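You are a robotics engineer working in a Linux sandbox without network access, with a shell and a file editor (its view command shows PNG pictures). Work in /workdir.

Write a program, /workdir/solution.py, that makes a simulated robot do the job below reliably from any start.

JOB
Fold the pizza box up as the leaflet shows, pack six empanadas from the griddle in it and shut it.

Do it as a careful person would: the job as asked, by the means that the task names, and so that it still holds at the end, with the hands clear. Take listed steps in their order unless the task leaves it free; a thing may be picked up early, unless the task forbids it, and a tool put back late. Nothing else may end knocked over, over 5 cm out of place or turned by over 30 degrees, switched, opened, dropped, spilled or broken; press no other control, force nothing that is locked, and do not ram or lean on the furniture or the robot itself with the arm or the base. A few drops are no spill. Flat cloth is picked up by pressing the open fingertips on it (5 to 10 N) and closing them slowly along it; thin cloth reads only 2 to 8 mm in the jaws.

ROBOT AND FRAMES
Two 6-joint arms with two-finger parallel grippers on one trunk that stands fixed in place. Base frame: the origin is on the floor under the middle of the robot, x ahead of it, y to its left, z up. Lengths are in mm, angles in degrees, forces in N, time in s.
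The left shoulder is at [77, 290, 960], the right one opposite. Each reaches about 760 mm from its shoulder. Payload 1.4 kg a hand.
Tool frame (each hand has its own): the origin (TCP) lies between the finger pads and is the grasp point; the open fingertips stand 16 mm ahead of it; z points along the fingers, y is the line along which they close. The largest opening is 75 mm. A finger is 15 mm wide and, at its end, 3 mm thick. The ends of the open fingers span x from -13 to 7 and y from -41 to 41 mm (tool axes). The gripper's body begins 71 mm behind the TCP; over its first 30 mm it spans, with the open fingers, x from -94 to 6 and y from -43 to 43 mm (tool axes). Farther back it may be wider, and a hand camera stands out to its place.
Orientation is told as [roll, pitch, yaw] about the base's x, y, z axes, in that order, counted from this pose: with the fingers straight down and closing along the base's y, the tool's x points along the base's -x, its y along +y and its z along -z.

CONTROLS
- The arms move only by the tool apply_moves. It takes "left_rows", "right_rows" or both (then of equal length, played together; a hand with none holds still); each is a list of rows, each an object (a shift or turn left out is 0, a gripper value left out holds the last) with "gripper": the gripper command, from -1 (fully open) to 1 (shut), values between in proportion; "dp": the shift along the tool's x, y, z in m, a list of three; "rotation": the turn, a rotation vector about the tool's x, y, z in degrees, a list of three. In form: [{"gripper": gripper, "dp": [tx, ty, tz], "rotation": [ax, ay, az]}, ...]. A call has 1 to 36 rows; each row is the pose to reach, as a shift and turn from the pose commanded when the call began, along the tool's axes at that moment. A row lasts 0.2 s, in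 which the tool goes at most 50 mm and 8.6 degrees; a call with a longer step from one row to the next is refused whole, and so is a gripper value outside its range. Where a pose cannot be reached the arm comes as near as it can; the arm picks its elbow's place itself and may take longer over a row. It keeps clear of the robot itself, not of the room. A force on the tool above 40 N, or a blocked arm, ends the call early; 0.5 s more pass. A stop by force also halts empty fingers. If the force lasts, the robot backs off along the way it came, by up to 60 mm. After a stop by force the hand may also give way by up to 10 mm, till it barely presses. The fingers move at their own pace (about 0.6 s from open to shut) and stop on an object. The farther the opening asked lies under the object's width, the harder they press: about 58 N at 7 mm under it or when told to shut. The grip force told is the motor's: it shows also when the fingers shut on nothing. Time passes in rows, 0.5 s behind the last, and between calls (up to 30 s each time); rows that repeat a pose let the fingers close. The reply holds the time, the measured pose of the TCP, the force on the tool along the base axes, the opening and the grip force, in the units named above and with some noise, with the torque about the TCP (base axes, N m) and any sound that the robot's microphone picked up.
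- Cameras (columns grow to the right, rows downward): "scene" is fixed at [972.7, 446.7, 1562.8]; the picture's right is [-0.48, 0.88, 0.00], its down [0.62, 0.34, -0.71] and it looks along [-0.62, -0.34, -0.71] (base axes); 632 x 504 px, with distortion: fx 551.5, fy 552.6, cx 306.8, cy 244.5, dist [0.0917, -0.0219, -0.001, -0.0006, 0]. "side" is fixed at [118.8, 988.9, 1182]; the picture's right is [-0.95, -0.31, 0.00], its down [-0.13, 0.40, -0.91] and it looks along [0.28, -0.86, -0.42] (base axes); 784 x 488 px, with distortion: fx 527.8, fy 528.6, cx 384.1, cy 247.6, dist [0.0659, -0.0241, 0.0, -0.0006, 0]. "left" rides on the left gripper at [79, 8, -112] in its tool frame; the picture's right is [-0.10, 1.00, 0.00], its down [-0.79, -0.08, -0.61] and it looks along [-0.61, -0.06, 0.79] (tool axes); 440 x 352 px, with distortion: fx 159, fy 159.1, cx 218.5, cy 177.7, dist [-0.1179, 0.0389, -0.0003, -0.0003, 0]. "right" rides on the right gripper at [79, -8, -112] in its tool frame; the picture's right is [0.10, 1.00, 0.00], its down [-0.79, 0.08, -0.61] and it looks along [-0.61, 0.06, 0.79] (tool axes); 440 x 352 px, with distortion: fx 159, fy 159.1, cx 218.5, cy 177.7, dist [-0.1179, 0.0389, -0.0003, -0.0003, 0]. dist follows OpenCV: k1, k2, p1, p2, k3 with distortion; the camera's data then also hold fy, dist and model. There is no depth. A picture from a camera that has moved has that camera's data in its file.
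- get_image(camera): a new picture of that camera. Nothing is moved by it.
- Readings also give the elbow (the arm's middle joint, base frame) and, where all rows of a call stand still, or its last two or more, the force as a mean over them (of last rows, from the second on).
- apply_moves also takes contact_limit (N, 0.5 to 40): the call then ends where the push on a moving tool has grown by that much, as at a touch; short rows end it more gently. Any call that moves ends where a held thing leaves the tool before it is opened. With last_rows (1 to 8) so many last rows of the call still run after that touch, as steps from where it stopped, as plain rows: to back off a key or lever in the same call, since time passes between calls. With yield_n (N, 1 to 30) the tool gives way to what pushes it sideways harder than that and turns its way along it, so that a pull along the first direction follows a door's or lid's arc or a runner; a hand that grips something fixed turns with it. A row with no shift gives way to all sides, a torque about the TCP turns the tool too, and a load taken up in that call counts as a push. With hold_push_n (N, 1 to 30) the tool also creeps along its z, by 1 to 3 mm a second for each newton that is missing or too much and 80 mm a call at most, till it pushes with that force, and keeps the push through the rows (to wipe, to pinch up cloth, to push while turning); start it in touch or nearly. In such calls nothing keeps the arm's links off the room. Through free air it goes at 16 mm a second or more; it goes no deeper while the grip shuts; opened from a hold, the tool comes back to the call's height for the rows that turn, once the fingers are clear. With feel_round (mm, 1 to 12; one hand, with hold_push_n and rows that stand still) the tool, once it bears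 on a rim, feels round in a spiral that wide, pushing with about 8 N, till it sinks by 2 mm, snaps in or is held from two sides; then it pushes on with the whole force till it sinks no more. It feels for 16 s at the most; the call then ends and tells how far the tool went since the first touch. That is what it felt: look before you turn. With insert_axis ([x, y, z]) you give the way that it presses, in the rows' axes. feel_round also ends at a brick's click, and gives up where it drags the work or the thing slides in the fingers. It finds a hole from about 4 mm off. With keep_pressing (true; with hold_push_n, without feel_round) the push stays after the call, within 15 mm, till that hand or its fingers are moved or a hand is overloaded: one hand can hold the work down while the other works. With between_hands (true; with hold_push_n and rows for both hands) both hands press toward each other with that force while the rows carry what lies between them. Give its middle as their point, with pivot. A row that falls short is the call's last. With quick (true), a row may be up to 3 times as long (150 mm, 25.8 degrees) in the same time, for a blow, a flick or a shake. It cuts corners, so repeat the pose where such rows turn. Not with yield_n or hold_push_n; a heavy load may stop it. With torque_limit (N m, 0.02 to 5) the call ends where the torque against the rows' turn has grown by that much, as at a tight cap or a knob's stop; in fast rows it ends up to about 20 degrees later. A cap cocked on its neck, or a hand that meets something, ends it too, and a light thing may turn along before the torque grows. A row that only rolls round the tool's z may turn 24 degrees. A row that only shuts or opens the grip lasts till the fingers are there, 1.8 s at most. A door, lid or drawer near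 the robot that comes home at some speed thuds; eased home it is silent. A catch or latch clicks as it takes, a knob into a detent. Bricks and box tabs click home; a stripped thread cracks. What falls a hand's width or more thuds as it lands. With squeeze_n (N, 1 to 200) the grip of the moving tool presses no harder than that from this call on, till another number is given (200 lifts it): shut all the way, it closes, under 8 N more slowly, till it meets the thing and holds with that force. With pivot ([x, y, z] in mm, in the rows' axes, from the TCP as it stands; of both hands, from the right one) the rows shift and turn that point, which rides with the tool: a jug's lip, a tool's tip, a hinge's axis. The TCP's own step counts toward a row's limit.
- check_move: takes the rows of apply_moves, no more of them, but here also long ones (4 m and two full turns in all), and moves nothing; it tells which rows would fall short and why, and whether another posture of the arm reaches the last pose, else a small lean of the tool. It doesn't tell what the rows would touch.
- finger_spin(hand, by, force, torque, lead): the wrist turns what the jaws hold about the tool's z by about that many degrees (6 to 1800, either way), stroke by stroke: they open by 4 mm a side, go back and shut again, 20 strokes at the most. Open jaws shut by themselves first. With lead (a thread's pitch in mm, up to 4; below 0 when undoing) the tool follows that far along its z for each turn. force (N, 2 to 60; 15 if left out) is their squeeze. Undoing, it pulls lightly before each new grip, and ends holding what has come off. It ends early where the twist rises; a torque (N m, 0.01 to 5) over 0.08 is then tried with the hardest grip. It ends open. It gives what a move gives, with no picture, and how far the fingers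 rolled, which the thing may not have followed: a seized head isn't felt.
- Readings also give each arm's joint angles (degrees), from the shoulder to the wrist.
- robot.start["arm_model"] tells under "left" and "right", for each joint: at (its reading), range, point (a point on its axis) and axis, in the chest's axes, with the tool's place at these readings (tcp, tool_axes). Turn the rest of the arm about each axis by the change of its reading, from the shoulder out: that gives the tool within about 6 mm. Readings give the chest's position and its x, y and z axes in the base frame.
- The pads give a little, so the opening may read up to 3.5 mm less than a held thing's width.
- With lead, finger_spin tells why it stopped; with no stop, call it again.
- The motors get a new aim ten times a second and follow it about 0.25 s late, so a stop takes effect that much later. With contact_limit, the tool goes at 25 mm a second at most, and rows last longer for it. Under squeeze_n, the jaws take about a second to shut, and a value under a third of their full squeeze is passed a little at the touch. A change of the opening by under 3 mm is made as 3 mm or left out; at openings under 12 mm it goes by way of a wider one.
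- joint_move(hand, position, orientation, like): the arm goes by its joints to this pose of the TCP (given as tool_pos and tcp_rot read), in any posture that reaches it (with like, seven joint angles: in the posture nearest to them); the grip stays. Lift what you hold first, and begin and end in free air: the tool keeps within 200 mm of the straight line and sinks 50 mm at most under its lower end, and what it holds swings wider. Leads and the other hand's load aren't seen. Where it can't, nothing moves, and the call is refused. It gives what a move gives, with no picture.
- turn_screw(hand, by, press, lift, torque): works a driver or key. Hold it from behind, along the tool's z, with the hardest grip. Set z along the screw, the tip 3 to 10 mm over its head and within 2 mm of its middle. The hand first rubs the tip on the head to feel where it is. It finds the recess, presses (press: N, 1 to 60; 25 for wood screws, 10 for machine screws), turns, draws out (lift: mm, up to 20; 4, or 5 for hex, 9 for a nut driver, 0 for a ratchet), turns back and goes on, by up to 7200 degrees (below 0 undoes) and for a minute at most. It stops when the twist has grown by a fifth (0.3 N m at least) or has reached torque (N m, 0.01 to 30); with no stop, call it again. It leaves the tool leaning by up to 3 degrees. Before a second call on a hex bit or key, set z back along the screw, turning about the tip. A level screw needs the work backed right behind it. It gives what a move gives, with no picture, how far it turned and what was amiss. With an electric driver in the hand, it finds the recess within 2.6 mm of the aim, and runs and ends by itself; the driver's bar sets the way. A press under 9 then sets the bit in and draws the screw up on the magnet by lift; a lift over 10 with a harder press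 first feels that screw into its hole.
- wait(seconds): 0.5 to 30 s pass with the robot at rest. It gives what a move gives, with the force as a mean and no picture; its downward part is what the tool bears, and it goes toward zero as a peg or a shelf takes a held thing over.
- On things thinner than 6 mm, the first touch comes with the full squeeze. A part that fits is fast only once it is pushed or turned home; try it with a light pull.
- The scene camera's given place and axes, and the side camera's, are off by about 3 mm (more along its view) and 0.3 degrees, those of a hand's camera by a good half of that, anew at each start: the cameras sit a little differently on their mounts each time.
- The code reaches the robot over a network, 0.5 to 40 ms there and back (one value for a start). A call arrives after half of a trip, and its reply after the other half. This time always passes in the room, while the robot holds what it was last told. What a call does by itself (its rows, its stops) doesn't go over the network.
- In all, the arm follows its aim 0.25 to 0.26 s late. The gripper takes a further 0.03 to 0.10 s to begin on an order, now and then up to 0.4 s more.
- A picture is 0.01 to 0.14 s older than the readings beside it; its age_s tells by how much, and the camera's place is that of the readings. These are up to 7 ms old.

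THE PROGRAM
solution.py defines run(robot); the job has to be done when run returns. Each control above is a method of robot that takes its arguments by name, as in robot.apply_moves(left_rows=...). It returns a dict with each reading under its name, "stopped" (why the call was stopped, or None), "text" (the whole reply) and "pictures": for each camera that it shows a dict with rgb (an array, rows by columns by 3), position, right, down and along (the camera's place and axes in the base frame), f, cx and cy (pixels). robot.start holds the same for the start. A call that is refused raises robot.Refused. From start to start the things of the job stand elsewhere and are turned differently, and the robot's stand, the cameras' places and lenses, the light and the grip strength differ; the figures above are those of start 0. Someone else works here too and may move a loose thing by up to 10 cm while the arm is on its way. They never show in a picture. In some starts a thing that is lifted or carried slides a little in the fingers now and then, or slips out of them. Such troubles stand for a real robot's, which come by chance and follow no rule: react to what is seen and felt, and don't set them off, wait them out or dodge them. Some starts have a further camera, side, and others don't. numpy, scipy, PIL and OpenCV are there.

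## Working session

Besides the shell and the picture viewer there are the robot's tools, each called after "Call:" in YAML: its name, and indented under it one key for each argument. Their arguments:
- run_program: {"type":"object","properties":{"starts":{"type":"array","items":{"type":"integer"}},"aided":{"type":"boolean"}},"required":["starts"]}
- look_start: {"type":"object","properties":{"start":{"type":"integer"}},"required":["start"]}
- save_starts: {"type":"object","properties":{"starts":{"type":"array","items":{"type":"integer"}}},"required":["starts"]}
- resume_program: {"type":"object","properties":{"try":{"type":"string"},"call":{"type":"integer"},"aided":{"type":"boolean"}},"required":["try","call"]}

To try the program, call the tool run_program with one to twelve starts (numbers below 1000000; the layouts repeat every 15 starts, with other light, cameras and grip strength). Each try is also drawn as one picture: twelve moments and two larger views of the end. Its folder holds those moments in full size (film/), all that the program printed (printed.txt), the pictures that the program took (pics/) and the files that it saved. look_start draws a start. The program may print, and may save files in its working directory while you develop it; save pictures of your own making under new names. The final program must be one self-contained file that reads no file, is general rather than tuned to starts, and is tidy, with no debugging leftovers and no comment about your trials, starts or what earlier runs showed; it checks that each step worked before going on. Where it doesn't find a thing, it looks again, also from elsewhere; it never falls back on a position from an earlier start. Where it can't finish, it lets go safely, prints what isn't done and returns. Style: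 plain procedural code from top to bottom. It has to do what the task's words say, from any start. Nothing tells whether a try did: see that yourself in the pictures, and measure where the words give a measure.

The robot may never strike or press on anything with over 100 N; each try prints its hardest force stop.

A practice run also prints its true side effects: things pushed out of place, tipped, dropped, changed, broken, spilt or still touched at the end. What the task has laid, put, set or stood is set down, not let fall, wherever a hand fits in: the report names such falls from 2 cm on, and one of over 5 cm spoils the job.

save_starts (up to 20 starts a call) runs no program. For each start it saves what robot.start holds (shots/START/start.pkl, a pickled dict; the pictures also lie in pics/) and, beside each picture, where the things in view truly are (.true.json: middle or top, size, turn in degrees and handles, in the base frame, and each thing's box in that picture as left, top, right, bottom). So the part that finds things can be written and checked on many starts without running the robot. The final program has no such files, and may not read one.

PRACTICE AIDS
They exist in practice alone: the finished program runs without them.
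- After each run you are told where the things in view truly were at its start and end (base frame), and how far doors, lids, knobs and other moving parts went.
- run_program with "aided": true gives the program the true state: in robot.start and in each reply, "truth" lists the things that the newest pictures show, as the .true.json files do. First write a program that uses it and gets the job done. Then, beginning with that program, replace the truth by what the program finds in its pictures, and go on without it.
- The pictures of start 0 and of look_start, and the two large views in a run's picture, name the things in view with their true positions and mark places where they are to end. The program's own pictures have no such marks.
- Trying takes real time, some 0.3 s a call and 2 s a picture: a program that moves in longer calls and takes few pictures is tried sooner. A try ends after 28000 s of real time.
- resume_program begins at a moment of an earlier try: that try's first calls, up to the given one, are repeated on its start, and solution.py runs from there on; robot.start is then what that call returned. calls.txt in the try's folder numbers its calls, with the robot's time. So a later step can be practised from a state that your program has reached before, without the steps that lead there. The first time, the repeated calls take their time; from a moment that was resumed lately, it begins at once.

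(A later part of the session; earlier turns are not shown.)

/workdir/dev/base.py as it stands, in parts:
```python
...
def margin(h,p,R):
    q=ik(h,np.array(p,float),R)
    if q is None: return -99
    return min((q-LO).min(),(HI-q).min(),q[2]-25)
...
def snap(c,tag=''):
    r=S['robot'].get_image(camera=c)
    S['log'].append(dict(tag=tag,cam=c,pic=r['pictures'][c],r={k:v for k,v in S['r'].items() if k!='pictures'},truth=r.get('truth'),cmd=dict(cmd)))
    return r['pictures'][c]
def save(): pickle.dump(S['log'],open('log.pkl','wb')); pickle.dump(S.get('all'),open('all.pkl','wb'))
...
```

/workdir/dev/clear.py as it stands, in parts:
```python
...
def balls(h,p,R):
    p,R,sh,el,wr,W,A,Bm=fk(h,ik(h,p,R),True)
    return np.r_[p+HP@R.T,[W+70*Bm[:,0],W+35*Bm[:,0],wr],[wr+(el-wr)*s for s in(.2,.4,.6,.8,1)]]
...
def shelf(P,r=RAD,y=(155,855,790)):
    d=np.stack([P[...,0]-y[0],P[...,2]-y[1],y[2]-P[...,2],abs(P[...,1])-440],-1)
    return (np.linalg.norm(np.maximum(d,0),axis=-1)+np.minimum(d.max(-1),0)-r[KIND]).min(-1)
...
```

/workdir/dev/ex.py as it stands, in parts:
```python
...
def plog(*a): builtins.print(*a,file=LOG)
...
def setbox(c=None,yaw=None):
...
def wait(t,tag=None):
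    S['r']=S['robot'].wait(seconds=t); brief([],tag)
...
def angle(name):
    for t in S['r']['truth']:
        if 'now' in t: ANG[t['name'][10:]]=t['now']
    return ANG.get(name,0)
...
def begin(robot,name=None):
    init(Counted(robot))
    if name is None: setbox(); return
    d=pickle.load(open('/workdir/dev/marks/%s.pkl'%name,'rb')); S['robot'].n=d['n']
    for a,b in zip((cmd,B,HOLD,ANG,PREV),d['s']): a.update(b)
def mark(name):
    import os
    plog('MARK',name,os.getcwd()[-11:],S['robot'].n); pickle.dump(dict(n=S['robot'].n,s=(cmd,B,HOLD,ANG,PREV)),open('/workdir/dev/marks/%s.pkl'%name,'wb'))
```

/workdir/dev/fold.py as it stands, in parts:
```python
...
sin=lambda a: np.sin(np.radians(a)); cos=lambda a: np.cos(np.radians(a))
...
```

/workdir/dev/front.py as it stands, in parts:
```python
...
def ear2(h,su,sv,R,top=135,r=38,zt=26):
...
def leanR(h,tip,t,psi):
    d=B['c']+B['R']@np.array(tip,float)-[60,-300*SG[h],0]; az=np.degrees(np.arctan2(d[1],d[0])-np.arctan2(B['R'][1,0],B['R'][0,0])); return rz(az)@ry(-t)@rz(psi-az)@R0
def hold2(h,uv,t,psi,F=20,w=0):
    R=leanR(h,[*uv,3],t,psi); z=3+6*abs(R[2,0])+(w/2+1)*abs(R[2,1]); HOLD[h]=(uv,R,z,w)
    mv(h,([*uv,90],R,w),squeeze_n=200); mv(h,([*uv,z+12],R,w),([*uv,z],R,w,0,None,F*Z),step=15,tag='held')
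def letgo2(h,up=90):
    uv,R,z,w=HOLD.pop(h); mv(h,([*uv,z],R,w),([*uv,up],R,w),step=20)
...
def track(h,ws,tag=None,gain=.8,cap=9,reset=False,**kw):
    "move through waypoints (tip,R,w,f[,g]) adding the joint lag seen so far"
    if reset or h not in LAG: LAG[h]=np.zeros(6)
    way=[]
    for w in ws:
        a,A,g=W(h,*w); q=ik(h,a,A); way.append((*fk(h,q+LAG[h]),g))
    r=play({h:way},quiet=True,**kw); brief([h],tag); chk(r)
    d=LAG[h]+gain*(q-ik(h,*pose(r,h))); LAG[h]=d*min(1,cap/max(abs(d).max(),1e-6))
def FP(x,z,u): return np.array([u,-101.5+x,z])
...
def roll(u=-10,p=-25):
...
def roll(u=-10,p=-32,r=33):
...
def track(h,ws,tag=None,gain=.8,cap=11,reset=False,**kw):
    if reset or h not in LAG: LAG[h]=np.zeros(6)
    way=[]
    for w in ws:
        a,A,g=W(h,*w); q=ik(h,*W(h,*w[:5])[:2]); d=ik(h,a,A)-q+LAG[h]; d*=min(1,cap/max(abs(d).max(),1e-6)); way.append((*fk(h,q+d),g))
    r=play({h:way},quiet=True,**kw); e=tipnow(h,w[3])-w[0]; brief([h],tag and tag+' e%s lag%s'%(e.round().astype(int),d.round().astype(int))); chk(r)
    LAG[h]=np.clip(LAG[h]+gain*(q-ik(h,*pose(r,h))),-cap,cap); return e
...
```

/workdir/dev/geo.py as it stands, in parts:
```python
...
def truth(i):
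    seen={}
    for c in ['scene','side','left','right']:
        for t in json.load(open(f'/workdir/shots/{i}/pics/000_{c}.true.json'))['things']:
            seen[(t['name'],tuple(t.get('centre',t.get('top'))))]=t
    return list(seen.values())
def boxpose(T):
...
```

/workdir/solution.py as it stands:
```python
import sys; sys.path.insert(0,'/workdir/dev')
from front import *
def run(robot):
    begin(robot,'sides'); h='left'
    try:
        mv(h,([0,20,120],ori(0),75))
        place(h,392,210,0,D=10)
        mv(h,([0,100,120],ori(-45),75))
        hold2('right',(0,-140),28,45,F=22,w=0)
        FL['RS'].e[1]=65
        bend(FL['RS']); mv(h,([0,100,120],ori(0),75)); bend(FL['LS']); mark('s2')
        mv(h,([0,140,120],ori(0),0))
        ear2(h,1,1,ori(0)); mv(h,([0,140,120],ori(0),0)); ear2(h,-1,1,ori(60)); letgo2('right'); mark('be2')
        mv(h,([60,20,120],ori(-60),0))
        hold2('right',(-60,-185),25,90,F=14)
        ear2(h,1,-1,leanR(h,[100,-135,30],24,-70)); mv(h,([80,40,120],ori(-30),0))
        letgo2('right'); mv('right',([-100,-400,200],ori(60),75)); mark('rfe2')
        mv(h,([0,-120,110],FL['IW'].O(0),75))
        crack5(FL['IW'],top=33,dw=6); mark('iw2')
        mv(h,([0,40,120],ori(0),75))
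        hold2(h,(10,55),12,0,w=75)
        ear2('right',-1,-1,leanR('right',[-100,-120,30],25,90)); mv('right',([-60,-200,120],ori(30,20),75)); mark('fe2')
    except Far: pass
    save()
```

View /workdir/start0/pics/000_scene.png

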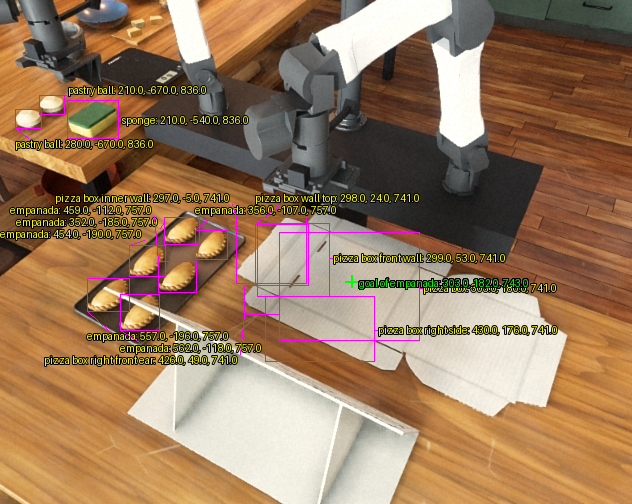

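```bash
cd /workdir; ls; ls dev dev/marks dev/out | head -100; cat dev/cal6.py dev/clear.py dev/pnp.py dev/geo.py dev/mont.py; ./lg 30
```

```text
dev
dry
lg
pics
runs
shots
solution.py
start0
dev:
__pycache__
base.py
cal6.py
calfit.py
clear.npy
clear.py
ex.py
fold.py
fric.py
front.py
geo.py
k2.py
kfit.py
lag.py
marks
mont.py
out
pnp.py
t.py
tipv.py
top.py
x6.pkl

dev/marks:
be.pkl
fe.pkl
held.pkl
iw.pkl
pl.pkl
plough.pkl
raised.pkl
rfe.pkl
roll.pkl
rs.pkl
sides.pkl

dev/out:
a.png
avg.png
b.png
log.txt
rect.npy
from base import *
from scipy.optimize import least_squares
def grav(h,q):
    p,R,sh,el,wr,W,A,B=fk(h,q,True); ms=[((sh+el)/2,1.3),((el+wr)/2,1.0),((wr+W)/2,0.8),(W+R@[0,0,70],0.9)]
    return np.array([sum(np.cross(c-o,[0,0,-m*9.81e-3])@ax for c,m in ms[k:]) for o,ax,k in((sh,A[:,1],0),(el,A[:,1],1),(wr,A[:,1],2),(W,B[:,0]*SG[h],3))])
def model(h,pt,Rt,x):
    q=ik(h,pt,Rt); q2=q+x[:6]; q2[1:5]+=grav(h,q)*x[6:10]
    p,R=fk(h,q2); p=p+R@x[10:13]; R=R@Rot.from_rotvec(x[13:16],degrees=True).as_matrix()
    Q=Rot.from_rotvec(x[19:22],degrees=True).as_matrix(); return Q@(p-[400,150,743])+[400,150,743]+x[16:19],Q@R
def fitmodel(D,h):
    dd=[d for d in D if d['h']==h]
    def res(x):
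        o=[]
        for d in dd:
            p,R=model(h,d['pt'],d['Rt'],x); o.append(np.r_[p-d['ph'],4*Rot.from_matrix(R@d['Rh'].T).as_rotvec(degrees=True)])
        return np.r_[np.ravel(o),x*0.2]
    return least_squares(res,np.zeros(22)).x
if __name__=='__main__':
    D=pickle.load(open('../runs/003_start6/cal.pkl','rb'))
    pickle.dump({h:fitmodel(D,h) for h in('left','right')},open('x6.pkl','wb'))
else:
    X=pickle.load(open('/workdir/dev/x6.pkl','rb'))
    def true(h,r=None): return model(h,*pose(r or S['r'],h),X[h])
    def reading(h,p,R):
        a,A=np.array(p,float),R
        for _ in range(3):
            b,B=model(h,a,A,X[h]); a=a+p-b; A=R@B.T@A
        return a,A
from base import *
import re
from scipy.optimize import least_squares
HP=np.array([[-80,30,-75],[-80,-30,-75],[-5,30,-80],[-5,-30,-80],[-44,0,-120],[-44,0,-166],[79,0,-112],[30,0,-130],[-10,0,-10],[-35,0,-45.]]); HI_=[0,0,0,0,1,1,2,3,4,4]
def balls(h,p,R):
    p,R,sh,el,wr,W,A,Bm=fk(h,ik(h,p,R),True)
    return np.r_[p+HP@R.T,[W+70*Bm[:,0],W+35*Bm[:,0],wr],[wr+(el-wr)*s for s in(.2,.4,.6,.8,1)]]
KIND=np.array(HI_+[5,5,6]+[7]*5)
RAD=np.array([25,45,25,12,25,40,45,40.])
def gap(a,b,r=RAD): r=r[KIND]; return (np.linalg.norm(a[...,:,None,:]-b[...,None,:,:],axis=-1)-r[:,None]-r).min((-1,-2))
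def shelf(P,r=RAD,y=(155,855,790)):
    d=np.stack([P[...,0]-y[0],P[...,2]-y[1],y[2]-P[...,2],abs(P[...,1])-440],-1)
    return (np.linalg.norm(np.maximum(d,0),axis=-1)+np.minimum(d.max(-1),0)-r[KIND]).min(-1)
if __name__=='__main__':
    O=pickle.load(open('../runs/035_start6/chk.pkl','rb')); A=[];Sh=[];SN=[]
    for W,t in O:
        m=[(int(k),w) for k,w in re.findall(r'\(row (\d+): ([^;]*);',t)]
        k,w=min(m) if m else (32,'')
        if k==1: continue
        mid=lambda h:balls(h,(W[h][k-2][0]+W[h][min(k-1,30)][0])/2,W[h][0][1])
        if len(W)==2:
            if 'other arm' in w: A.append([mid('left'),mid('right')])
        else: (Sh if 'body' in w else SN).append(mid('left'))
    A,Sh,SN=map(np.array,(A,Sh,SN))
    res=lambda z: np.r_[gap(A[:,0],A[:,1],z[:8]),shelf(Sh,z[:8],z[8:]),np.minimum(shelf(SN,z[:8],z[8:]),0),(z-np.r_[RAD,155,855,790])*.1]
    z=least_squares(res,np.r_[RAD,155,855,790],loss='soft_l1',f_scale=4).x
    print(z.round(),np.percentile(gap(A[:,0],A[:,1],z[:8]),[2,16,50,84,98]),np.percentile(shelf(Sh,z[:8],z[8:]),[2,16,50,84,98]))
import numpy as np,cv2,pickle,sys
from base import *
from geo import project,boxpose
from scipy.optimize import least_squares
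HALF=[(0,390.3),(81,390.3),(92,348),(98.5,348),(98.5,341),(141,324),(141,207),(133,190),(125,178),(114,166),(104,159.5),(104.5,158.5),(141.5,158.5),(151.5,138),(151.5,99),(153.3,98),(153.3,-98),(151.5,-99),(151.5,-138),(141.5,-158.5),(104.5,-158.5),(101.5,-153),(99.5,-154),(96.5,-209.5),(73,-209.5),(72,-212.5),(40,-212.5),(39,-209.5),(0,-209.5)]
POLY=np.array(HALF+[(-u,v) for u,v in HALF[-2:0:-1]],float)
def samples(step=5):
    P=[];N=[];I=[]
    for i,(a,b) in enumerate(zip(POLY,np.roll(POLY,-1,0))):
        L=np.linalg.norm(b-a)
        if L<12: continue
        t=(b-a)/L
        for s in np.linspace(3,L-3,int(L/step)): P.append(a+t*s);N.append([-t[1],t[0]]);I.append(i)
    return np.array(P),np.array(N),np.array(I)
SP,SN,SI=samples()
def camRT(c): return np.array(c['position']),np.c_[c['right'],c['down'],c['along']]
def withRT(c,p,R): d=dict(c);d.update(position=p,right=R[:,0],down=R[:,1],along=R[:,2]);return d
def fit(cam,c,yaw,ranges=(25,18,10,6,4,3,3),dbg=None):
    Rb=rz(np.degrees(yaw)); P=np.c_[SP,0*SI+0.]@Rb.T+[c[0],c[1],743]; Q=P+np.c_[SN,0*SI]@Rb.T; T=P+np.c_[SN[:,1],-SN[:,0],0*SI]@Rb.T
    im=cam['rgb'].astype(np.float32); p,R=camRT(cam); U,_,Vt=np.linalg.svd(R);R=U@Vt
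    p0,Rs=p,R
    for rg in ranges:
        cc=withRT(cam,p,R); a=project(cc,P); t=project(cc,T)-a; t/=np.linalg.norm(t,axis=1)[:,None]; n=np.c_[-t[:,1],t[:,0]]; n*=np.sign(((project(cc,Q)-a)*n).sum(1))[:,None]
        s=np.arange(-rg-4,rg+4.01,0.5); g=(a[:,None]+n[:,None]*s[None,:,None]).astype(np.float32)
        pr=cv2.remap(im,g[...,0],g[...,1],cv2.INTER_LINEAR)
        B=pr[...,2]; wood=(pr[...,0]-B)/(pr[...,0]+10)
        gr=B[:,6:-10]-B[:,10:-6]
        ok=(wood[:,16:]>0.33)&(wood[:,:-16]<0.28)&(B[:,:-16]>70)
        sc=np.where(ok,gr,0); k=sc.argmax(1); i=np.arange(len(k)); v=(sc[i,k]>15)&(k>0)&(k<sc.shape[1]-1)&((P-p)@R[:,2]>20)&(a>2).all(1)&(a<np.array(im.shape[1::-1])-3).all(1)
        k=np.clip(k,1,sc.shape[1]-2); den=gr[i,k-1]-2*gr[i,k]+gr[i,k+1]
        off=s[8:-8][k]+0.5*np.clip(0.5*(gr[i,k-1]-gr[i,k+1])/np.where(abs(den)<1e-6,1,den),-1,1)
        m=(a+n*off[:,None])[v]; nn=n[v]
        def res(x):
            c2=withRT(cam,p0+x[:3],Rot.from_rotvec(x[3:6]/100).as_matrix()@Rs)
            return np.r_[((project(c2,P[v])-m)*nn).sum(1)+x[6],x[:3]/20*rg/6,x[3:6]/10*rg/6,x[6]*3]
        x0=np.r_[p-p0,Rot.from_matrix(R@Rs.T).as_rotvec()*100,0]
        o=least_squares(res,x0,loss='cauchy',f_scale=max(0.4,rg/8)); p=p0+o.x[:3];R=Rot.from_rotvec(o.x[3:6]/100).as_matrix()@Rs
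    e=o.fun[:-7]; cov=np.linalg.inv(o.jac.T@o.jac)*0.3**2
    if dbg is not None:
        d=cv2.resize(cam['rgb'][...,::-1],None,fx=2,fy=2); 
        for q in project(withRT(cam,p,R),P[(P-p)@R[:,2]>20]): cv2.circle(d,tuple(np.clip(q*2+1,-9,2000).astype(int)),1,(0,0,255),-1)
        for q in m: cv2.circle(d,tuple((q*2+1).astype(int)),1,(255,0,0),-1)
        dbg.append(d)
    return p,R,v.sum(),np.median(abs(e)),cov,o.x[6],(SI[v],e)
def handpose(l,p,R):
    pc,Rc=camRT(l['pic']); pt,Rt=pose(l['r'],l['cam']); U,_,Vt=np.linalg.svd(Rc);Rc=U@Vt
    D=R@Rc.T; return p+D@(pt-pc),D@Rt
if __name__=='__main__':
    L=pickle.load(open(sys.argv[1]+'/log.pkl','rb')); out=[];dbg=[]
    c,yaw=boxpose([t for l in L for t in l['truth']])
    for l in L:
        if l['tag']!='cal': continue
        h=l['cam'];p,R,n,e,cov,b,_=fit(l['pic'],c,yaw,dbg=dbg); pt,Rt=pose(l['r'],h); ph,Rh=handpose(l,p,R)
        q=joints(l['r'],h); qt=ik(h,ph,Rh)
        print(h[0],n,'%.2f %.2f'%(e,b),np.sqrt(np.diag(cov))[:3].max().round(1),'dp',ph-pt,'dr',np.degrees(Rot.from_matrix(Rh@Rt.T).as_rotvec()),'q',q.round(0),'dq',qt-q if qt is not None else None)
        out.append(dict(h=h,q=q,pt=pt,Rt=Rt,ph=ph,Rh=Rh,n=n,e=e,cov=cov,cmd=l['cmd'][h],F=l['r'][h+'_wrist_force']))
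    pickle.dump(out,open(sys.argv[1]+'/cal.pkl','wb'))
    from mont import mont
    mont(dbg[::4],4,0.5,'/workdir/dev/out/a.png')
import json,pickle,numpy as np,cv2,collections
def project(cam,P):
    P=np.asarray(P,float); d=P-np.array(cam['position'])
    z=d@np.array(cam['along']); x=d@np.array(cam['right'])/z; y=d@np.array(cam['down'])/z
    k1,k2,p1,p2,k3=cam['dist']; r2=x*x+y*y; k=1+k1*r2+k2*r2*r2+k3*r2**3
    xd=x*k+2*p1*x*y+p2*(r2+2*x*x); yd=y*k+p1*(r2+2*y*y)+2*p2*x*y
    return np.stack([cam['f']*xd+cam['cx'],cam['fy']*yd+cam['cy']],-1)
def truth(i):
    seen={}
    for c in ['scene','side','left','right']:
        for t in json.load(open(f'/workdir/shots/{i}/pics/000_{c}.true.json'))['things']:
            seen[(t['name'],tuple(t.get('centre',t.get('top'))))]=t
    return list(seen.values())
def boxpose(T):
    b=[t for t in T if t['name']=='pizza box'][0]
    c=np.array(b['centre']); yaw=np.radians(b['yaw'])
    # refine
    angs=[]
    for t in T:
        if t['name'] in('pizza box front wall','pizza box wall top','pizza box inner wall'):
            d=c-np.array(t['centre']); angs.append((np.arctan2(d[1],d[0])-np.pi/2,np.hypot(d[0],d[1])**2))
        if t['name'] in('pizza box back wall','pizza box lid','pizza box lid flap'):
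            d=np.array(t['centre'])-c; angs.append((np.arctan2(d[1],d[0])-np.pi/2,np.hypot(d[0],d[1])**2))
    if angs:
        a=np.array(angs); yaw=np.average(a[:,0],weights=a[:,1])
    return c,yaw
if __name__=='__main__':
    acc=collections.defaultdict(list)
    ims=[]
    for i in range(15):
        T=truth(i); c,yaw=boxpose(T)
        R=np.array([[np.cos(yaw),-np.sin(yaw),0],[np.sin(yaw),np.cos(yaw),0],[0,0,1]])
        for t in T:
            if 'pivot' in t:
                acc[t['name']].append(np.r_[(np.array(t['centre'])-c)@R,(np.array(t['pivot'])-c)@R,np.array(t['axis'])@R,(np.array(t['handles'][0])-c)@R if 'handles' in t else [0,0,0]])
        d=pickle.load(open(f'/workdir/shots/{i}/start.pkl','rb'))
        for cn in ['scene','side']:
            cam=d['pictures'][cn]
            u,v=np.meshgrid(np.arange(-200,200,0.5),np.arange(450,-250,-0.5))
            P=c+np.stack([u,v,0*u+1.5],-1)@R.T
            px=project(cam,P).astype(np.float32)
            ims.append(cv2.remap(cam['rgb'][...,::-1],px[...,0],px[...,1],cv2.INTER_CUBIC))
    np.set_printoptions(precision=1,suppress=True,linewidth=200)
    for k,v in acc.items(): print(k,len(v),np.mean(v,0))
    np.save('/workdir/dev/out/rect.npy',np.array(ims))
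    from mont import mont
    mont(ims,10,0.22,'/workdir/dev/out/a.png',list(range(30)))
import sys,cv2,numpy as np
def mont(files,cols,scale,out,labels=None):
    ims=[]
    for i,f in enumerate(files):
        im=cv2.imread(f) if isinstance(f,str) else f
        im=cv2.resize(im,None,fx=scale,fy=scale,interpolation=cv2.INTER_AREA if scale<1 else cv2.INTER_CUBIC)
        lab=labels[i] if labels else (f.split('/')[-1] if isinstance(f,str) else '')
        cv2.putText(im,str(lab),(3,14),0,0.5,(0,0,0),3);cv2.putText(im,str(lab),(3,14),0,0.5,(0,255,255),1)
        ims.append(im)
    h=max(i.shape[0] for i in ims);w=max(i.shape[1] for i in ims)
    rows=(len(ims)+cols-1)//cols
    o=np.zeros((rows*h,cols*w,3),np.uint8)
    for i,im in enumerate(ims):
        r,c=divmod(i,cols);o[r*h:r*h+im.shape[0],c*w:c*w+im.shape[1]]=im
    cv2.imwrite(out,o)
if __name__=='__main__':
    mont(sys.argv[4:],int(sys.argv[2]),float(sys.argv[3]),sys.argv[1])
/workdir/runs/051_start6/
held: r [ -11 -154    3] F[  1   1 -19] w0/41.3 
bent: l [ 9 42 33][84 42 32] F[ 0 -3 -1] w75/0.5 GAP15 box=405,156,741/7/0 RS=114
dwell 30: GAP15 box=405,156,742/7/0 RS=115
rest: RS=67
rest10: 
bent: l [-2 44 24][73 44 23] F[-13   3  -6] w75/0.2 GAP9 box=404,156,741/7/0 RS=136 RBE=-1 RFE=-1
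dwell 1: GAP9 RBE=-2 RFE=-2
rest: box=404,156,742/7/0 RS=76 RBE=-1 RFE=-1
rest10: 
bent: l [-4 46 22][71 47 21] F[-8  1 -5] w75/0.1 GAP9 box=401,156,741/8/0 RS=136 RBE=-2 RFE=-2
dwell 30: GAP9 RBE=-3 RFE=-3
rest: box=401,156,742/8/0 RS=81 RBE=-1 RFE=-1
rest10: 
bent: l [-8 47 10][67 48 10] F[ -5  -1 -18] w75/0.0 GAP9 box=389,156,741/12/0 RS=138 RBE=-5 RFE=-5
dwell 3: GAP10 RS=137 RBE=-4 RFE=-4
rest: box=389,156,742/12/0 RS=82 RBE=-1 RFE=-1
rest10: 
```

```bash
cd /workdir; sed -i 's/ear2(h,1,1,ori(0))/ear2(h,1,1,leanR(h,[100,135,30],15,0))/' solution.py; ./dry; ls runs/051_start6 runs/051_start6/film; ls pics
```

```text
gap 19 shelf 96 [array([348., 213., 780.]), array([418.,  18., 761.])]
gap 20 shelf 97 [array([300., 208., 837.]), array([418.,  18., 761.])]
dry end: nobox
runs/051_start6:
all.pkl
calls.txt
film
film.png
log.pkl
log.txt
pics
printed.txt
solution.py

runs/051_start6/film:
00_0s.png
01_12s.png
02_23s.png
03_34s.png
04_45s.png
05_56s.png
06_74s.png
07_112s.png
08_134s.png
09_180s.png
10_206s.png
11_217s.png
```

Call:
resume_program:
  try: "039_start6"
  call: 46
  aided: true

```text
start 6: the program ran to its end; ended at 251 s after 88 calls; force stops 0; side effects: wj box is still touched; picture: runs/052_start6/film.png
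truly, at the start (base frame, mm): pizza box middle [408.0, 156.0, 741.0], turned 8.0 degrees; empanada middle [358.0, -203.0, 757.0], turned -6.0 degrees; pizza box inside top [408.0, 158.0, 743.0], turned 8.0 degrees; empanada middle [460.0, -205.0, 757.0], turned 5.0 degrees; empanada middle [359.0, -125.0, 757.0], turned 3.0 degrees; empanada middle [563.0, -207.0, 757.0], turned -3.0 degrees; empanada middle [462.0, -127.0, 757.0], turned -4.0 degrees; empanada middle [565.0, -129.0, 757.0], turned 4.0 degrees; pizza box left side middle [283.0, 138.0, 741.0], turned to 0.0 degrees (shut 90.0, open 0.0); pizza box left front ear middle [301.0, 12.0, 741.0], turned to -0.0 degrees (shut 90.0, open 0.0); pizza box front wall middle [427.0, 30.0, 741.0], turned to -0.0 degrees (shut 90.0, open 0.0); pizza box wall top middle [431.0, 2.0, 741.0], turned to -0.0 degrees (shut 90.0, open 0.0); pizza box inner wall middle [435.0, -27.0, 741.0], turned to 0.0 degrees (shut 90.0, open 0.0); pizza box left back ear middle [265.0, 263.0, 741.0], turned to 0.0 degrees (shut 90.0, open 0.0); pizza box back wall middle [390.0, 282.0, 741.0], turned to -0.0 degrees (shut 90.0, open 0.0); griddle middle [461.0, -168.0, 745.0], turned -91.0 degrees
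truly, at the end (base frame, mm): pizza box middle [396.0, 209.0, 741.0], turned 7.0 degrees; empanada middle [358.0, -203.0, 757.0], turned -6.0 degrees; pizza box inside top [396.0, 211.0, 743.0], turned 7.0 degrees; empanada middle [460.0, -205.0, 757.0], turned 5.0 degrees; empanada middle [359.0, -125.0, 757.0], turned 3.0 degrees; empanada middle [563.0, -207.0, 757.0], turned -3.0 degrees; empanada middle [462.0, -127.0, 757.0], turned -4.0 degrees; empanada middle [565.0, -129.0, 757.0], turned 4.0 degrees; pizza box back wall middle [381.0, 335.0, 741.0], turned to 0.0 degrees (shut 90.0, open 0.0); pizza box left back ear middle [307.0, 303.0, 771.0], turned to 78.3 degrees (shut 90.0, open 0.0); pizza box right back ear middle [463.0, 324.0, 772.0], turned to 73.6 degrees (shut 90.0, open 0.0); pizza box left side middle [292.0, 196.0, 767.0], turned to 82.0 degrees (shut 90.0, open 0.0); pizza box right side middle [502.0, 222.0, 767.0], turned to 78.2 degrees (shut 90.0, open 0.0); pizza box left front ear middle [326.0, 80.0, 770.0], turned to 43.9 degrees (shut 90.0, open 0.0); pizza box inner wall middle [418.0, 26.0, 742.0], turned to -1.2 degrees (shut 90.0, open 0.0); pizza box wall top middle [414.0, 54.0, 742.0], turned to 2.2 degrees (shut 90.0, open 0.0)
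truly, parts that move: pizza box left side turns from 90 (shut) to 0 (open) degrees: 0 at the start, 0 to 138.1 on the way, 82 at the end; pizza box left front ear turns from 90 (shut) to 0 (open) degrees: -0 at the start, -5.3 to 79.9 on the way, 43.9 at the end; pizza box front wall turns from 90 (shut) to 0 (open) degrees: -0 at the start, -0.1 to 1.9 on the way, -0 at the end; pizza box wall top turns from 90 (shut) to 0 (open) degrees: -0 at the start, -0 to 2.2 on the way, 2.2 at the end; pizza box inner wall turns from 90 (shut) to 0 (open) degrees: 0 at the start, -1.3 to 0.1 on the way, -1.2 at the end; pizza box left back ear turns from 90 (shut) to 0 (open) degrees: 0 at the start, -5.4 to 139 on the way, 78.3 at the end; pizza box back wall turns from 90 (shut) to 0 (open) degrees: -0 at the start, -3.6 to 0.4 on the way, 0 at the end; pizza box left lid wing turns from 90 (shut) to 0 (open) degrees: 0 at the start, 0 to 0 on the way, 0 at the end
```

```bash
cd /workdir; ./lg 80
```

```text
/workdir/runs/052_start6/
place [-6.8 55.5  0. ] -6.937287345522606
placed: box=398,194,742/6/0
place [-4.2 16.6  0. ] -6.215635899702656
placed: box=397,202,742/6/0
place [-4.2  8.8  0. ] -5.500411470201907
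placed: box=396,205,742/5/0
held: r [ -16 -154    2] F[  4   3 -26] w0/44.4 box=396,204,742/5/0
--- bend right side
bent: l [31 68 24][72 68 23] F[-9  0 -6] w40/1.8 box=394,205,741/6/0 RBE=-2 RS=136 RFE=-2
dwell 9: RBE=-4 RS=137 RFE=-3
rest: box=394,205,742/6/0 RS=81 RBE=-1 RFE=-1
--- bend left side
bent: l [-73  60  27][-32  59  27] F[ 4 -1 -9] w41/2.5 GAP31 box=394,205,741/6/0 LS=137 LFE=-2 LBE=-2
dwell 9: GAP31 LS=138 LFE=-5 LBE=-5
rest: box=394,205,742/6/0 LS=82 LBE=-1 LFE=-1
MARK s2 /052_start6 80
===== right back ear 81.0
in: l [139 137  30] F[-11   0  -1] w0/26.8 
half: l [ 91 132  35] F[-5 -3  1] w0/26.9 box=394,205,745/6/2 RBE=26 FW=2 BW=-4
top: l [82 91 36] F[-3 -3 -1] w0/27.4 box=394,205,743/6/1 RBE=131 FW=0 BW=-1 RS=88
rest: box=394,205,742/6/0 RBE=74 BW=0
===== left back ear 81.7
in: l [-139  136   28] F[-5 -1  0] w0/27.6 
half: l [-78 125  33] F[ 4 -2 -1] w0/27.5 LBE=53 LS=88
top: l [-80  78  31] F[-3 -3  0] w0/27.3 LBE=139 LS=76
rest: LBE=79
MARK be2 /052_start6 99
held: r [ -72 -193    4] F[  3   1 -19] w0/44.4 box=395,206,742/6/0 RS=81
===== right front ear 81.2
in: l [ 146 -135   33] F[ 1 -1 -2] w0/26.9 
half: l [  87 -127   32] F[-10   4   1] w0/27.0 GAP35 RFE=55 RS=92
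top: l [ 82 -74  34] F[-4  2  0] w0/27.4 box=393,207,742/7/0 RFE=140 RS=79
rest: RFE=79 RS=78
MARK rfe2 /052_start6 113
--- crack5 inner wall 18 4 13 33 3 16 0.0
land: l [ -21 -216    0][ -21 -141    2] F[-5  4 -6] w75/0.1 box=394,208,742/7/0
close: l [ -19 -208   -2][ -19 -140    1] F[ -1   4 -20] w68/15.7 box=394,206,742/7/0
crack: l [ -20 -189   22][ -20 -140    2] F[  0   3 -18] w53/0.1 box=395,208,742/7/0 WT=2 IW=-1
dwell: box=396,204,742/7/0
rest: box=395,207,742/7/0
MARK iw2 /052_start6 122
held: l [-2 22  4][-2 96  2] F[  2   0 -20] w74/0.1 box=395,207,741/7/0 LBE=78
===== left front ear 75.5
in: r [-129 -135   29] F[-3 -1 -1] w0/38.5 
half: r [ -89 -132   32] F[3 2 0] w0/39.3 box=396,207,742/7/0 LFE=29 LS=92
top: r [ -82 -115   34] F[ 9 18 -6] w0/39.1 box=396,208,741/7/0 LFE=80
rest: box=396,209,741/7/0 LFE=44 LS=82
MARK fe2 /052_start6 134
```

```bash
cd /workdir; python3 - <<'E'
import sys; sys.path.insert(0,'dev')
from geo import *
np.set_printoptions(precision=2,suppress=True,linewidth=200)
acc=collections.defaultdict(list)
for i in range(15):
    T=truth(i); c,yaw=boxpose(T)
    R=np.array([[np.cos(yaw),-np.sin(yaw),0],[np.sin(yaw),np.cos(yaw),0],[0,0,1]])
    for t in T:
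        if 'pivot' in t: acc[t['name']].append(np.r_[(np.array(t['centre'])-c)@R,(np.array(t['pivot'])-c)@R,np.array(t['axis'])@R])
for k,v in acc.items(): print(k[10:],len(v),np.mean(v,0))
for t in truth(6):
    if t['name'] in('pizza box','pizza box lid','pizza box lid flap','pizza box inner wall','empanada','pizza box inside'): print(t)
E
```

```text
front wall 15 [   0.13 -127.25    0.      0.2  -101.53    0.     -1.      0.      0.  ]
wall top 13 [  -0.09 -156.15    0.     -0.07 -152.69    0.     -1.      0.      0.  ]
right side 4 [127.22  -0.47   0.   101.47  -0.01   0.    -0.    -1.     0.  ]
inner wall 12 [  -0.03 -184.64    0.      0.06 -159.28    0.     -1.      0.      0.  ]
right front ear 6 [ 127.19 -127.37    0.    127.71  -98.19    0.     -1.     -0.      0.  ]
left front ear 14 [-126.94 -127.48    0.   -127.72  -98.14    0.     -1.      0.      0.  ]
left side 14 [-127.11    0.06    0.   -101.53    0.02    0.      0.      1.      0.  ]
left back ear 7 [-126.93  126.6     0.   -127.59   98.27    0.      1.     -0.      0.  ]
back wall 6 [ -0.01 127.06   0.     0.19 101.47   0.     1.    -0.     0.  ]
left lid wing 1 [-117.19  252.76    0.    -97.06  249.53    0.     -0.      1.      0.  ]
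{'name': 'pizza box', 'centre': [408.0, 156.0, 741.0], 'size': [203.0, 203.0, 3.0], 'yaw': 8.0, 'tilt': 0, 'foot_top_z': [740.0, 743.0], 'box': [310, 107, 429, 183]}
{'name': 'empanada', 'centre': [358.0, -203.0, 757.0], 'size': [83.0, 43.0, 27.0], 'yaw': -6.0, 'tilt': 0, 'foot_top_z': [744.0, 771.0], 'box': [218, 101, 241, 138]}
{'name': 'pizza box inside', 'top': [408.0, 158.0, 743.0], 'size': [176.0, 166.0], 'yaw': 8.0}
{'name': 'empanada', 'centre': [460.0, -205.0, 757.0], 'size': [83.0, 43.0, 27.0], 'yaw': 5.0, 'tilt': 0, 'foot_top_z': [744.0, 771.0], 'box': [217, 146, 233, 174]}
{'name': 'empanada', 'centre': [359.0, -125.0, 757.0], 'size': [83.0, 43.0, 27.0], 'yaw': 3.0, 'tilt': 0, 'foot_top_z': [744.0, 771.0], 'box': [252, 106, 274, 142]}
{'name': 'empanada', 'centre': [563.0, -207.0, 757.0], 'size': [83.0, 43.0, 27.0], 'yaw': -3.0, 'tilt': 0, 'foot_top_z': [744.0, 771.0], 'box': [213, 178, 229, 199]}
{'name': 'empanada', 'centre': [462.0, -127.0, 757.0], 'size': [83.0, 43.0, 27.0], 'yaw': -4.0, 'tilt': 0, 'foot_top_z': [744.0, 771.0], 'box': [244, 148, 263, 176]}
{'name': 'empanada', 'centre': [565.0, -129.0, 757.0], 'size': [83.0, 43.0, 27.0], 'yaw': 4.0, 'tilt': 0, 'foot_top_z': [744.0, 771.0], 'box': [239, 180, 254, 202]}
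{'name': 'pizza box inner wall', 'centre': [435.0, -27.0, 741.0], 'handles': [[437.0, -44.0, 741.0]], 'moves': 'turns', 'axis': [-0.99, -0.14, 0.0], 'pivot': [431.0, -2.0, 741.0], 'now': 0.0, 'shut_open': [90.0, 0.0], 'box': [277, 116, 312, 183]}
```

View /workdir/runs/052_start6/film/11_251s.png

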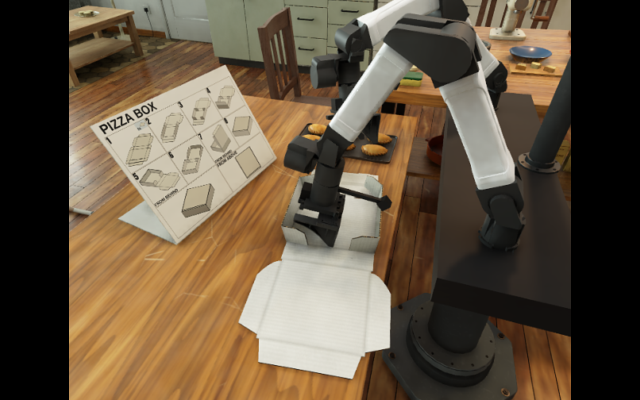

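```bash
cd /workdir; cat > dev/model.py <<'E'
import numpy as np
from scipy.spatial.transform import Rotation as Rot
def rect(a,b,c,d): return [(a,c),(b,c),(b,d),(a,d)]
# name: parent, pivot, axis, convex outline in the flat blank
PAN={'B':(None,(0,0),(1,0),rect(-101.5,101.5,-101.5,101.5)),
 'FW':('B',(0,-101.5),(-1,0),rect(-101.5,101.5,-152.7,-101.5)),
 'WT':('FW',(0,-152.7),(-1,0),rect(-99.5,99.5,-159.3,-152.7)),
 'IW':('WT',(0,-159.3),(-1,0),[(-96.5,-209.5),(96.5,-209.5),(99,-159.3),(-99,-159.3)]),
 'BW':('B',(0,101.5),(1,0),rect(-101.5,101.5,101.5,154)),
 'LID':('BW',(0,154),(1,0),rect(-97.1,97.1,154,346)),
 'LF':('LID',(0,346),(1,0),[(-92,346),(92,346),(81,390.3),(-81,390.3)])}
for n,s in(('R',1),('L',-1)):
    m=lambda P:[(s*u,v) for u,v in P]
    PAN[n+'S']=('B',(s*101.5,0),(0,-s),m(rect(101.5,153.3,-98.2,98.2)))
    for e,t in(('F',-1),('B',1)):
        PAN[n+e+'E']=(n+'S',(s*128,t*98.2),(t,0),m([(u,t*v) for u,v in((104.5,98.2),(151.5,98.2),(151.5,138),(141.5,158.5),(104.5,158.5))]))
    PAN[n+'W']=('LID',(s*97.1,250),(0,-s),m([(97.1,157),(114,166),(125,178),(133,190),(141,207),(141,324),(97.1,342)]))
def frames(A):
    "each panel's (R,t): box point = R@flat point+t; flat points have z=0 at mid thickness"
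    F={'B':(np.eye(3),np.array([0,0,1.5]))}
    for n,(par,pv,ax,_) in PAN.items():
        if par is None: continue
        Q=Rot.from_rotvec(np.array([*ax,0.])*np.radians(A.get(n,0))).as_matrix(); p=np.array([*pv,0.]); R,t=F[par]
        F[n]=(R@Q,t+R@(p-Q@p))
    return F
EDG={}
for n,v in PAN.items():
    P=np.array(v[3],float); d=np.roll(P,-1,0)-P; N=np.c_[d[:,1],-d[:,0]]/np.linalg.norm(d,axis=1)[:,None]
    N*=np.sign(((P-P.mean(0))*N).sum(1))[:,None]; EDG[n]=(N,(N*P).sum(1))
def dist(P,F,n):
    R,t=F[n]; q=(P-t)@R; N,c=EDG[n]; a=(q[:,:2]@N.T-c).max(1); b=abs(q[:,2])-1.5
    return np.hypot(np.maximum(a,0),np.maximum(b,0))+np.minimum(np.maximum(a,b),0)
def hand(w):
    "surface points in the tool frame, from the middle of the fingertips"
    P=[]
    for s in np.arange(0,88,2.):
        x0=np.interp(s,[0,16,44,66],[-6,-20,-50,-94]); th=np.interp(s,[0,16,71],[3,7,22])
        for x in np.linspace(x0,6,max(3,int((6-x0)/5))):
            for f in(-1,1):
                for y in(0,th*np.interp(x,[-20,0],[.6,1])): P.append([x,f*min(w/2+y,max(43,w/2+3+s*.25)),-s])
    for x in np.linspace(-94,6,11):
        for y in np.linspace(-43,43,9):
            for z in(-87,-102,-117): P.append([x,y,z])
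    for d in np.array(np.meshgrid(*[[-22,0,22]]*3)).reshape(3,-1).T: P.append(np.array([79,0,-128])+d)
    return np.array(P)
def near(tip,R,w,A,skip=(),f=0):
    P=np.array(tip)+(hand(w)-[0,f*w/2,0])@R.T; F=frames(A)
    return min((dist(P,F,n).min(),n) for n in PAN if n not in skip)
E
cat > dev/t.py <<'E'
import sys,os; os.chdir('/workdir/dev/out'); sys.path.insert(0,'/workdir/dev')
from front import *
import model as M
B['c']=np.array([395,208,740.]);B['R']=rz(0)
def path(su,sv,R,A,top=150,r=38,zt=28):
    nm='R' if su>0 else 'L'; e=nm+('B' if sv>0 else 'F')+'E'; out=[]
    for t in np.linspace(0,top,11):
        a=dict(A); a[e]=t; F=M.frames(a); Q,o=F[e]; p=Q@[su*(101.5+zt),sv*(98.2+r),0]+o; m=-Q[:,2]*[1,1,0]; m/=np.linalg.norm(m)
        H=M.hand(0)@R.T
        for s in range(0,60):
            if M.dist(p+s*m+H,F,e).min()>0: break
        out.append((p+s*m,s,M.near(p+s*m,R,0,a,skip=(e,))))
    return out
def scan(h,su,sv,A,other):
    res=[]
    for lean in(0,12,24,36):
        for psi in range(-120,180,30):
            R=leanR(h,[su*100,sv*130,30],lean,psi); P=path(su,sv,R,A)
            ps=[(B['c']+p-R@[0,0,16],R) for p,_,_ in P]
            mg=min(margin(h,*x) for x in ps); bl=[clear.balls(h,*x) for x in ps]
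            g=min(clear.gap(b,other) for b in bl); sh=min(clear.shelf(b) for b in bl)
            if mg>8 and g>20 and sh>15: print(h,su,sv,'lean',lean,'psi',psi,'mg %.0f gap %.0f sh %.0f off %d'%(mg,g,sh,max(x[1] for x in P)),'near %.0f %s'%min(x[2] for x in P))
A=dict(RS=81,LS=81,RBE=85,LBE=85,RFE=85)
def held(h,uv,t,psi): R=leanR(h,[*uv,3],t,psi); return clear.balls(h,B['c']+[*uv,3]-R@[0,0,16],R)
scan('right',-1,-1,A,held('left',(10,55),12,0))
A=dict(RS=81,LS=81,RBE=85,LBE=85)
scan('left',1,-1,A,held('right',(-60,-185),25,90))
E
python3 dev/t.py
```

```text
right -1 -1 lean 0 psi -30 mg 21 gap 47 sh 33 off 26 near 18 LS
right -1 -1 lean 12 psi -30 mg 33 gap 67 sh 24 off 22 near 15 LS
right -1 -1 lean 12 psi 120 mg 42 gap 20 sh 21 off 23 near 11 LS
right -1 -1 lean 24 psi 60 mg 57 gap 34 sh 32 off 16 near 11 LS
right -1 -1 lean 24 psi 90 mg 59 gap 35 sh 48 off 16 near 14 LS
right -1 -1 lean 36 psi 60 mg 52 gap 57 sh 27 off 12 near 7 LS
right -1 -1 lean 36 psi 90 mg 51 gap 57 sh 20 off 14 near 8 LS
left 1 -1 lean 0 psi 60 mg 19 gap 44 sh 214 off 26 near 8 RS
left 1 -1 lean 12 psi -90 mg 40 gap 33 sh 191 off 21 near 21 RS
left 1 -1 lean 12 psi -60 mg 30 gap 39 sh 211 off 21 near 14 RS
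left 1 -1 lean 12 psi -30 mg 27 gap 31 sh 193 off 19 near 11 RS
left 1 -1 lean 12 psi 60 mg 35 gap 22 sh 200 off 30 near 8 RS
left 1 -1 lean 24 psi -60 mg 54 gap 23 sh 176 off 27 near 17 RS
left 1 -1 lean 24 psi -30 mg 53 gap 23 sh 173 off 24 near 15 RS
```

```bash
cd /workdir; cat > dev/f2.py <<'E'
from front import *
import model as M
def hingelift(top=30,v=50):
    h='left'; plog('--- hingelift'); sg=angle('right side'); P=np.array([101.5+20*cos(sg),v,20.]); H=np.array([0,-101.5,1.5])
    R=ori(-90); mv(h,(P+[0,0,70],R,30),squeeze_n=40); mv(h,(P,R,30),*[(P,R,3,0,1)]*5,tag='grip')
    way=[(H+rx(t)@(P-H),rx(t)@R,3,0,1,np.array([0,0,3*min(1,t/12)])) for t in np.linspace(0,top,9)]
    mv(h,*way,tag='up'); snap(h); wait(4,'dw'); mv(h,*[w[:5] for w in way[::-1]],tag='down')
    mv(h,*[(P,R,30)]*3,(P+[0,0,80],R,30)); snap(h); wait(.5,'rest'); setbox()
def C(t1,f,r=36):
    t=t1+f; k=np.clip((f-20)/70,0,1); a=np.array([-cos(t1),sin(t1)])*51.2+[0,1.5]; w=t1+min(f,90)
    return a+6.6*np.array([-cos(w),sin(w)])+r*np.array([-cos(t),sin(t)])-3.5*np.array([sin(t),cos(t)])
def sweep(u=-10,p=-28):
    h='right'; plog('--- sweep'); O=lambda l: ori(0,l,p); t0=angle('front wall'); zt=1.7+6*sin(-p)*cos(45)
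    def E(t,s=18): return FP(-108*cos(t)+s*sin(45)-5,max(zt,108*sin(t)-s*cos(45)),u)
    mv(h,(FP(-128,70,u),O(45),0),squeeze_n=60); mv(h,(FP(-128,zt+2,u),O(45),0),(E(t0),O(45),0),step=12,tag='in')
    N=lambda t: np.array([0,sin(t),cos(t)])
    mv(h,*[(E(t),O(45),0,0,None,N(t)*3*min(1,(t-t0)/12)) for t in np.linspace(t0,45,6)],step=8,tag='45'); snap(h)
    def way(t1,f,l,w,F,F2=None): return (FP(*C(t1,f),u),O(l),w,1,None,F*N(t1+f),F2)
    for i,a in enumerate(((58,10,45,0,3),(72,10,45,0,3),(88,12,45,15,3.5),(92,30,45,30,5),(92,50,42,42,5.5),(91,70,36,48,5.5),(90,90,30,48,5.5))):
        track(h,[way(*a)],'%d/%d'%a[:2],step=8,reset=i==0,gain=.5); snap(h)
    snap('side'); mark('roll')
    for f,l,D,Fv in((105,24,7,1),(120,18,8,2),(135,12,8,3),(150,6,7,4),(165,0,5,4)):
        U=C(90,f,32); w=(U[0]+2)/cos(l)
        track(h,[(FP(*U,u),O(l),w,1,None,D*Z,[0,Fv,0])],tag='phi%d'%f,step=4,turn=3,gain=.5); snap(h)
    snap('side')
    mv(h,*[(FP(8,24,u),O(0),10,1,1,3*Z,[0,1,0])]*5,tag='shut'); snap(h); snap('side')
    mv(h,*[(FP(20,20,u),O(0),40,1)]*3,tag='open'); mv(h,(FP(20,100,u),O(0),40,1)); snap(h); snap('side'); wait(.5,'rest')
E
cat > solution.py <<'E'
import sys; sys.path.insert(0,'/workdir/dev')
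from f2 import *
def run(robot):
    begin(robot,'rfe2'); h='left'
    try:
        mv(h,([0,40,120],ori(0),75))
        hold2(h,(10,55),12,0,w=75)
        ear2('right',-1,-1,leanR('right',[-100,-130,30],10,-30),top=148); mv('right',([-60,-200,120],ori(20,20),0)); letgo2(h); mark('fe3')
        mv(h,([100,50,120],ori(-90),30))
        hold2('right',(0,-140),32,45,F=22,w=0)
        hingelift(); letgo2('right'); mv(h,([10,55,110],ori(0),75))
        hold2(h,(10,55),12,0,w=75); mark('hl')
        sweep()
    except Far: pass
    save()
E
./dry
```

```text
MARGIN left [106.  20.  93.] [ 22.6  70.4  35.1  93.  116.8 -56.9]
dry end: MARGIN left [106.  20.  93.] [ 22.6  70.4  35.1  93.  116.8 -56.9]
```

```bash
cd /workdir; python3 - <<'E'
s=open('dev/f2.py').read()
s=s.replace("P=np.array([101.5+20*cos(sg),v,20.])","P=np.array([101.5,v,20.])").replace("R=ori(-90); mv(h,(P+[0,0,70],R,30),squeeze_n=40); mv(h,(P,R,30)","R=ry(-8)@ori(-90); mv(h,(P+[0,0,70],R,50),squeeze_n=40); mv(h,(P,R,50)").replace("mv(h,*[(P,R,30)]*3,(P+[0,0,80],R,30))","mv(h,*[(P,R,50)]*3,(P+[0,0,80],R,50))")
open('dev/f2.py','w').write(s)
E
./dry
```

```text
gap 8 shelf 134 [array([495., 233., 852.]), array([404.,  68., 762.])]
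gap 8 shelf 134 [array([488., 269., 775.]), array([404.,  68., 762.])]
dry end: rest: 
```

```bash
cd /workdir; sed -i "s/hold2('right',(0,-140),32,45,F=22,w=0)/hold2('right',(-25,-140),36,50,F=22,w=0)/; s/hingelift();/hingelift(28,60);/" solution.py; ./dry
```

```text
dry end: rest: 
```

Call:
resume_program:
  try: "052_start6"
  call: 113
  aided: true

```text
start 6: the program ran to its end; ended at 297 s after 67 calls; force stops 0; side effects: wj box is still touched; picture: runs/053_start6/film.png
truly, at the start (base frame, mm): pizza box middle [408.0, 156.0, 741.0], turned 8.0 degrees; empanada middle [358.0, -203.0, 757.0], turned -6.0 degrees; pizza box inside top [408.0, 158.0, 743.0], turned 8.0 degrees; empanada middle [460.0, -205.0, 757.0], turned 5.0 degrees; empanada middle [359.0, -125.0, 757.0], turned 3.0 degrees; empanada middle [563.0, -207.0, 757.0], turned -3.0 degrees; empanada middle [462.0, -127.0, 757.0], turned -4.0 degrees; empanada middle [565.0, -129.0, 757.0], turned 4.0 degrees; pizza box left side middle [283.0, 138.0, 741.0], turned to 0.0 degrees (shut 90.0, open 0.0); pizza box left front ear middle [301.0, 12.0, 741.0], turned to -0.0 degrees (shut 90.0, open 0.0); pizza box front wall middle [427.0, 30.0, 741.0], turned to -0.0 degrees (shut 90.0, open 0.0); pizza box wall top middle [431.0, 2.0, 741.0], turned to -0.0 degrees (shut 90.0, open 0.0); pizza box inner wall middle [435.0, -27.0, 741.0], turned to 0.0 degrees (shut 90.0, open 0.0); pizza box left back ear middle [265.0, 263.0, 741.0], turned to 0.0 degrees (shut 90.0, open 0.0); pizza box back wall middle [390.0, 282.0, 741.0], turned to -0.0 degrees (shut 90.0, open 0.0); griddle middle [461.0, -168.0, 745.0], turned -91.0 degrees
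truly, at the end (base frame, mm): pizza box middle [394.0, 214.0, 741.0], turned 9.0 degrees; empanada middle [358.0, -203.0, 757.0], turned -6.0 degrees; pizza box inside top [393.0, 216.0, 743.0], turned 9.0 degrees; empanada middle [460.0, -205.0, 757.0], turned 5.0 degrees; empanada middle [359.0, -125.0, 757.0], turned 3.0 degrees; empanada middle [563.0, -207.0, 757.0], turned -3.0 degrees; empanada middle [462.0, -127.0, 757.0], turned -4.0 degrees; empanada middle [565.0, -129.0, 757.0], turned 4.0 degrees; pizza box back wall middle [375.0, 340.0, 741.0], turned to 0.0 degrees (shut 90.0, open 0.0); pizza box left back ear middle [297.0, 305.0, 774.0], turned to 78.6 degrees (shut 90.0, open 0.0); pizza box left front ear middle [328.0, 103.0, 775.0], turned to 85.9 degrees (shut 90.0, open 0.0); pizza box right back ear middle [455.0, 331.0, 771.0], turned to 73.8 degrees (shut 90.0, open 0.0); pizza box front wall middle [413.0, 88.0, 742.0], turned to 0.1 degrees (shut 90.0, open 0.0); pizza box wall top middle [417.0, 60.0, 742.0], turned to 1.0 degrees (shut 90.0, open 0.0); pizza box left side middle [286.0, 198.0, 766.0], turned to 72.6 degrees (shut 90.0, open 0.0); pizza box right side middle [498.0, 230.0, 767.0], turned to 81.3 degrees (shut 90.0, open 0.0)
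truly, parts that move: pizza box left side turns from 90 (shut) to 0 (open) degrees: 0 at the start, 0 to 138.1 on the way, 72.6 at the end; pizza box left front ear turns from 90 (shut) to 0 (open) degrees: -0 at the start, -5.3 to 152.2 on the way, 85.9 at the end; pizza box front wall turns from 90 (shut) to 0 (open) degrees: -0 at the start, -0.8 to 10 on the way, 0.1 at the end; pizza box wall top turns from 90 (shut) to 0 (open) degrees: -0 at the start, -0 to 14.7 on the way, 1 at the end; pizza box inner wall turns from 90 (shut) to 0 (open) degrees: 0 at the start, 0 to 1.2 on the way, 1.2 at the end; pizza box left back ear turns from 90 (shut) to 0 (open) degrees: 0 at the start, -5.4 to 139 on the way, 78.6 at the end; pizza box back wall turns from 90 (shut) to 0 (open) degrees: -0 at the start, -3.6 to 0.4 on the way, 0 at the end; pizza box left lid wing turns from 90 (shut) to 0 (open) degrees: 0 at the start, 0 to 0 on the way, 0 at the end
```

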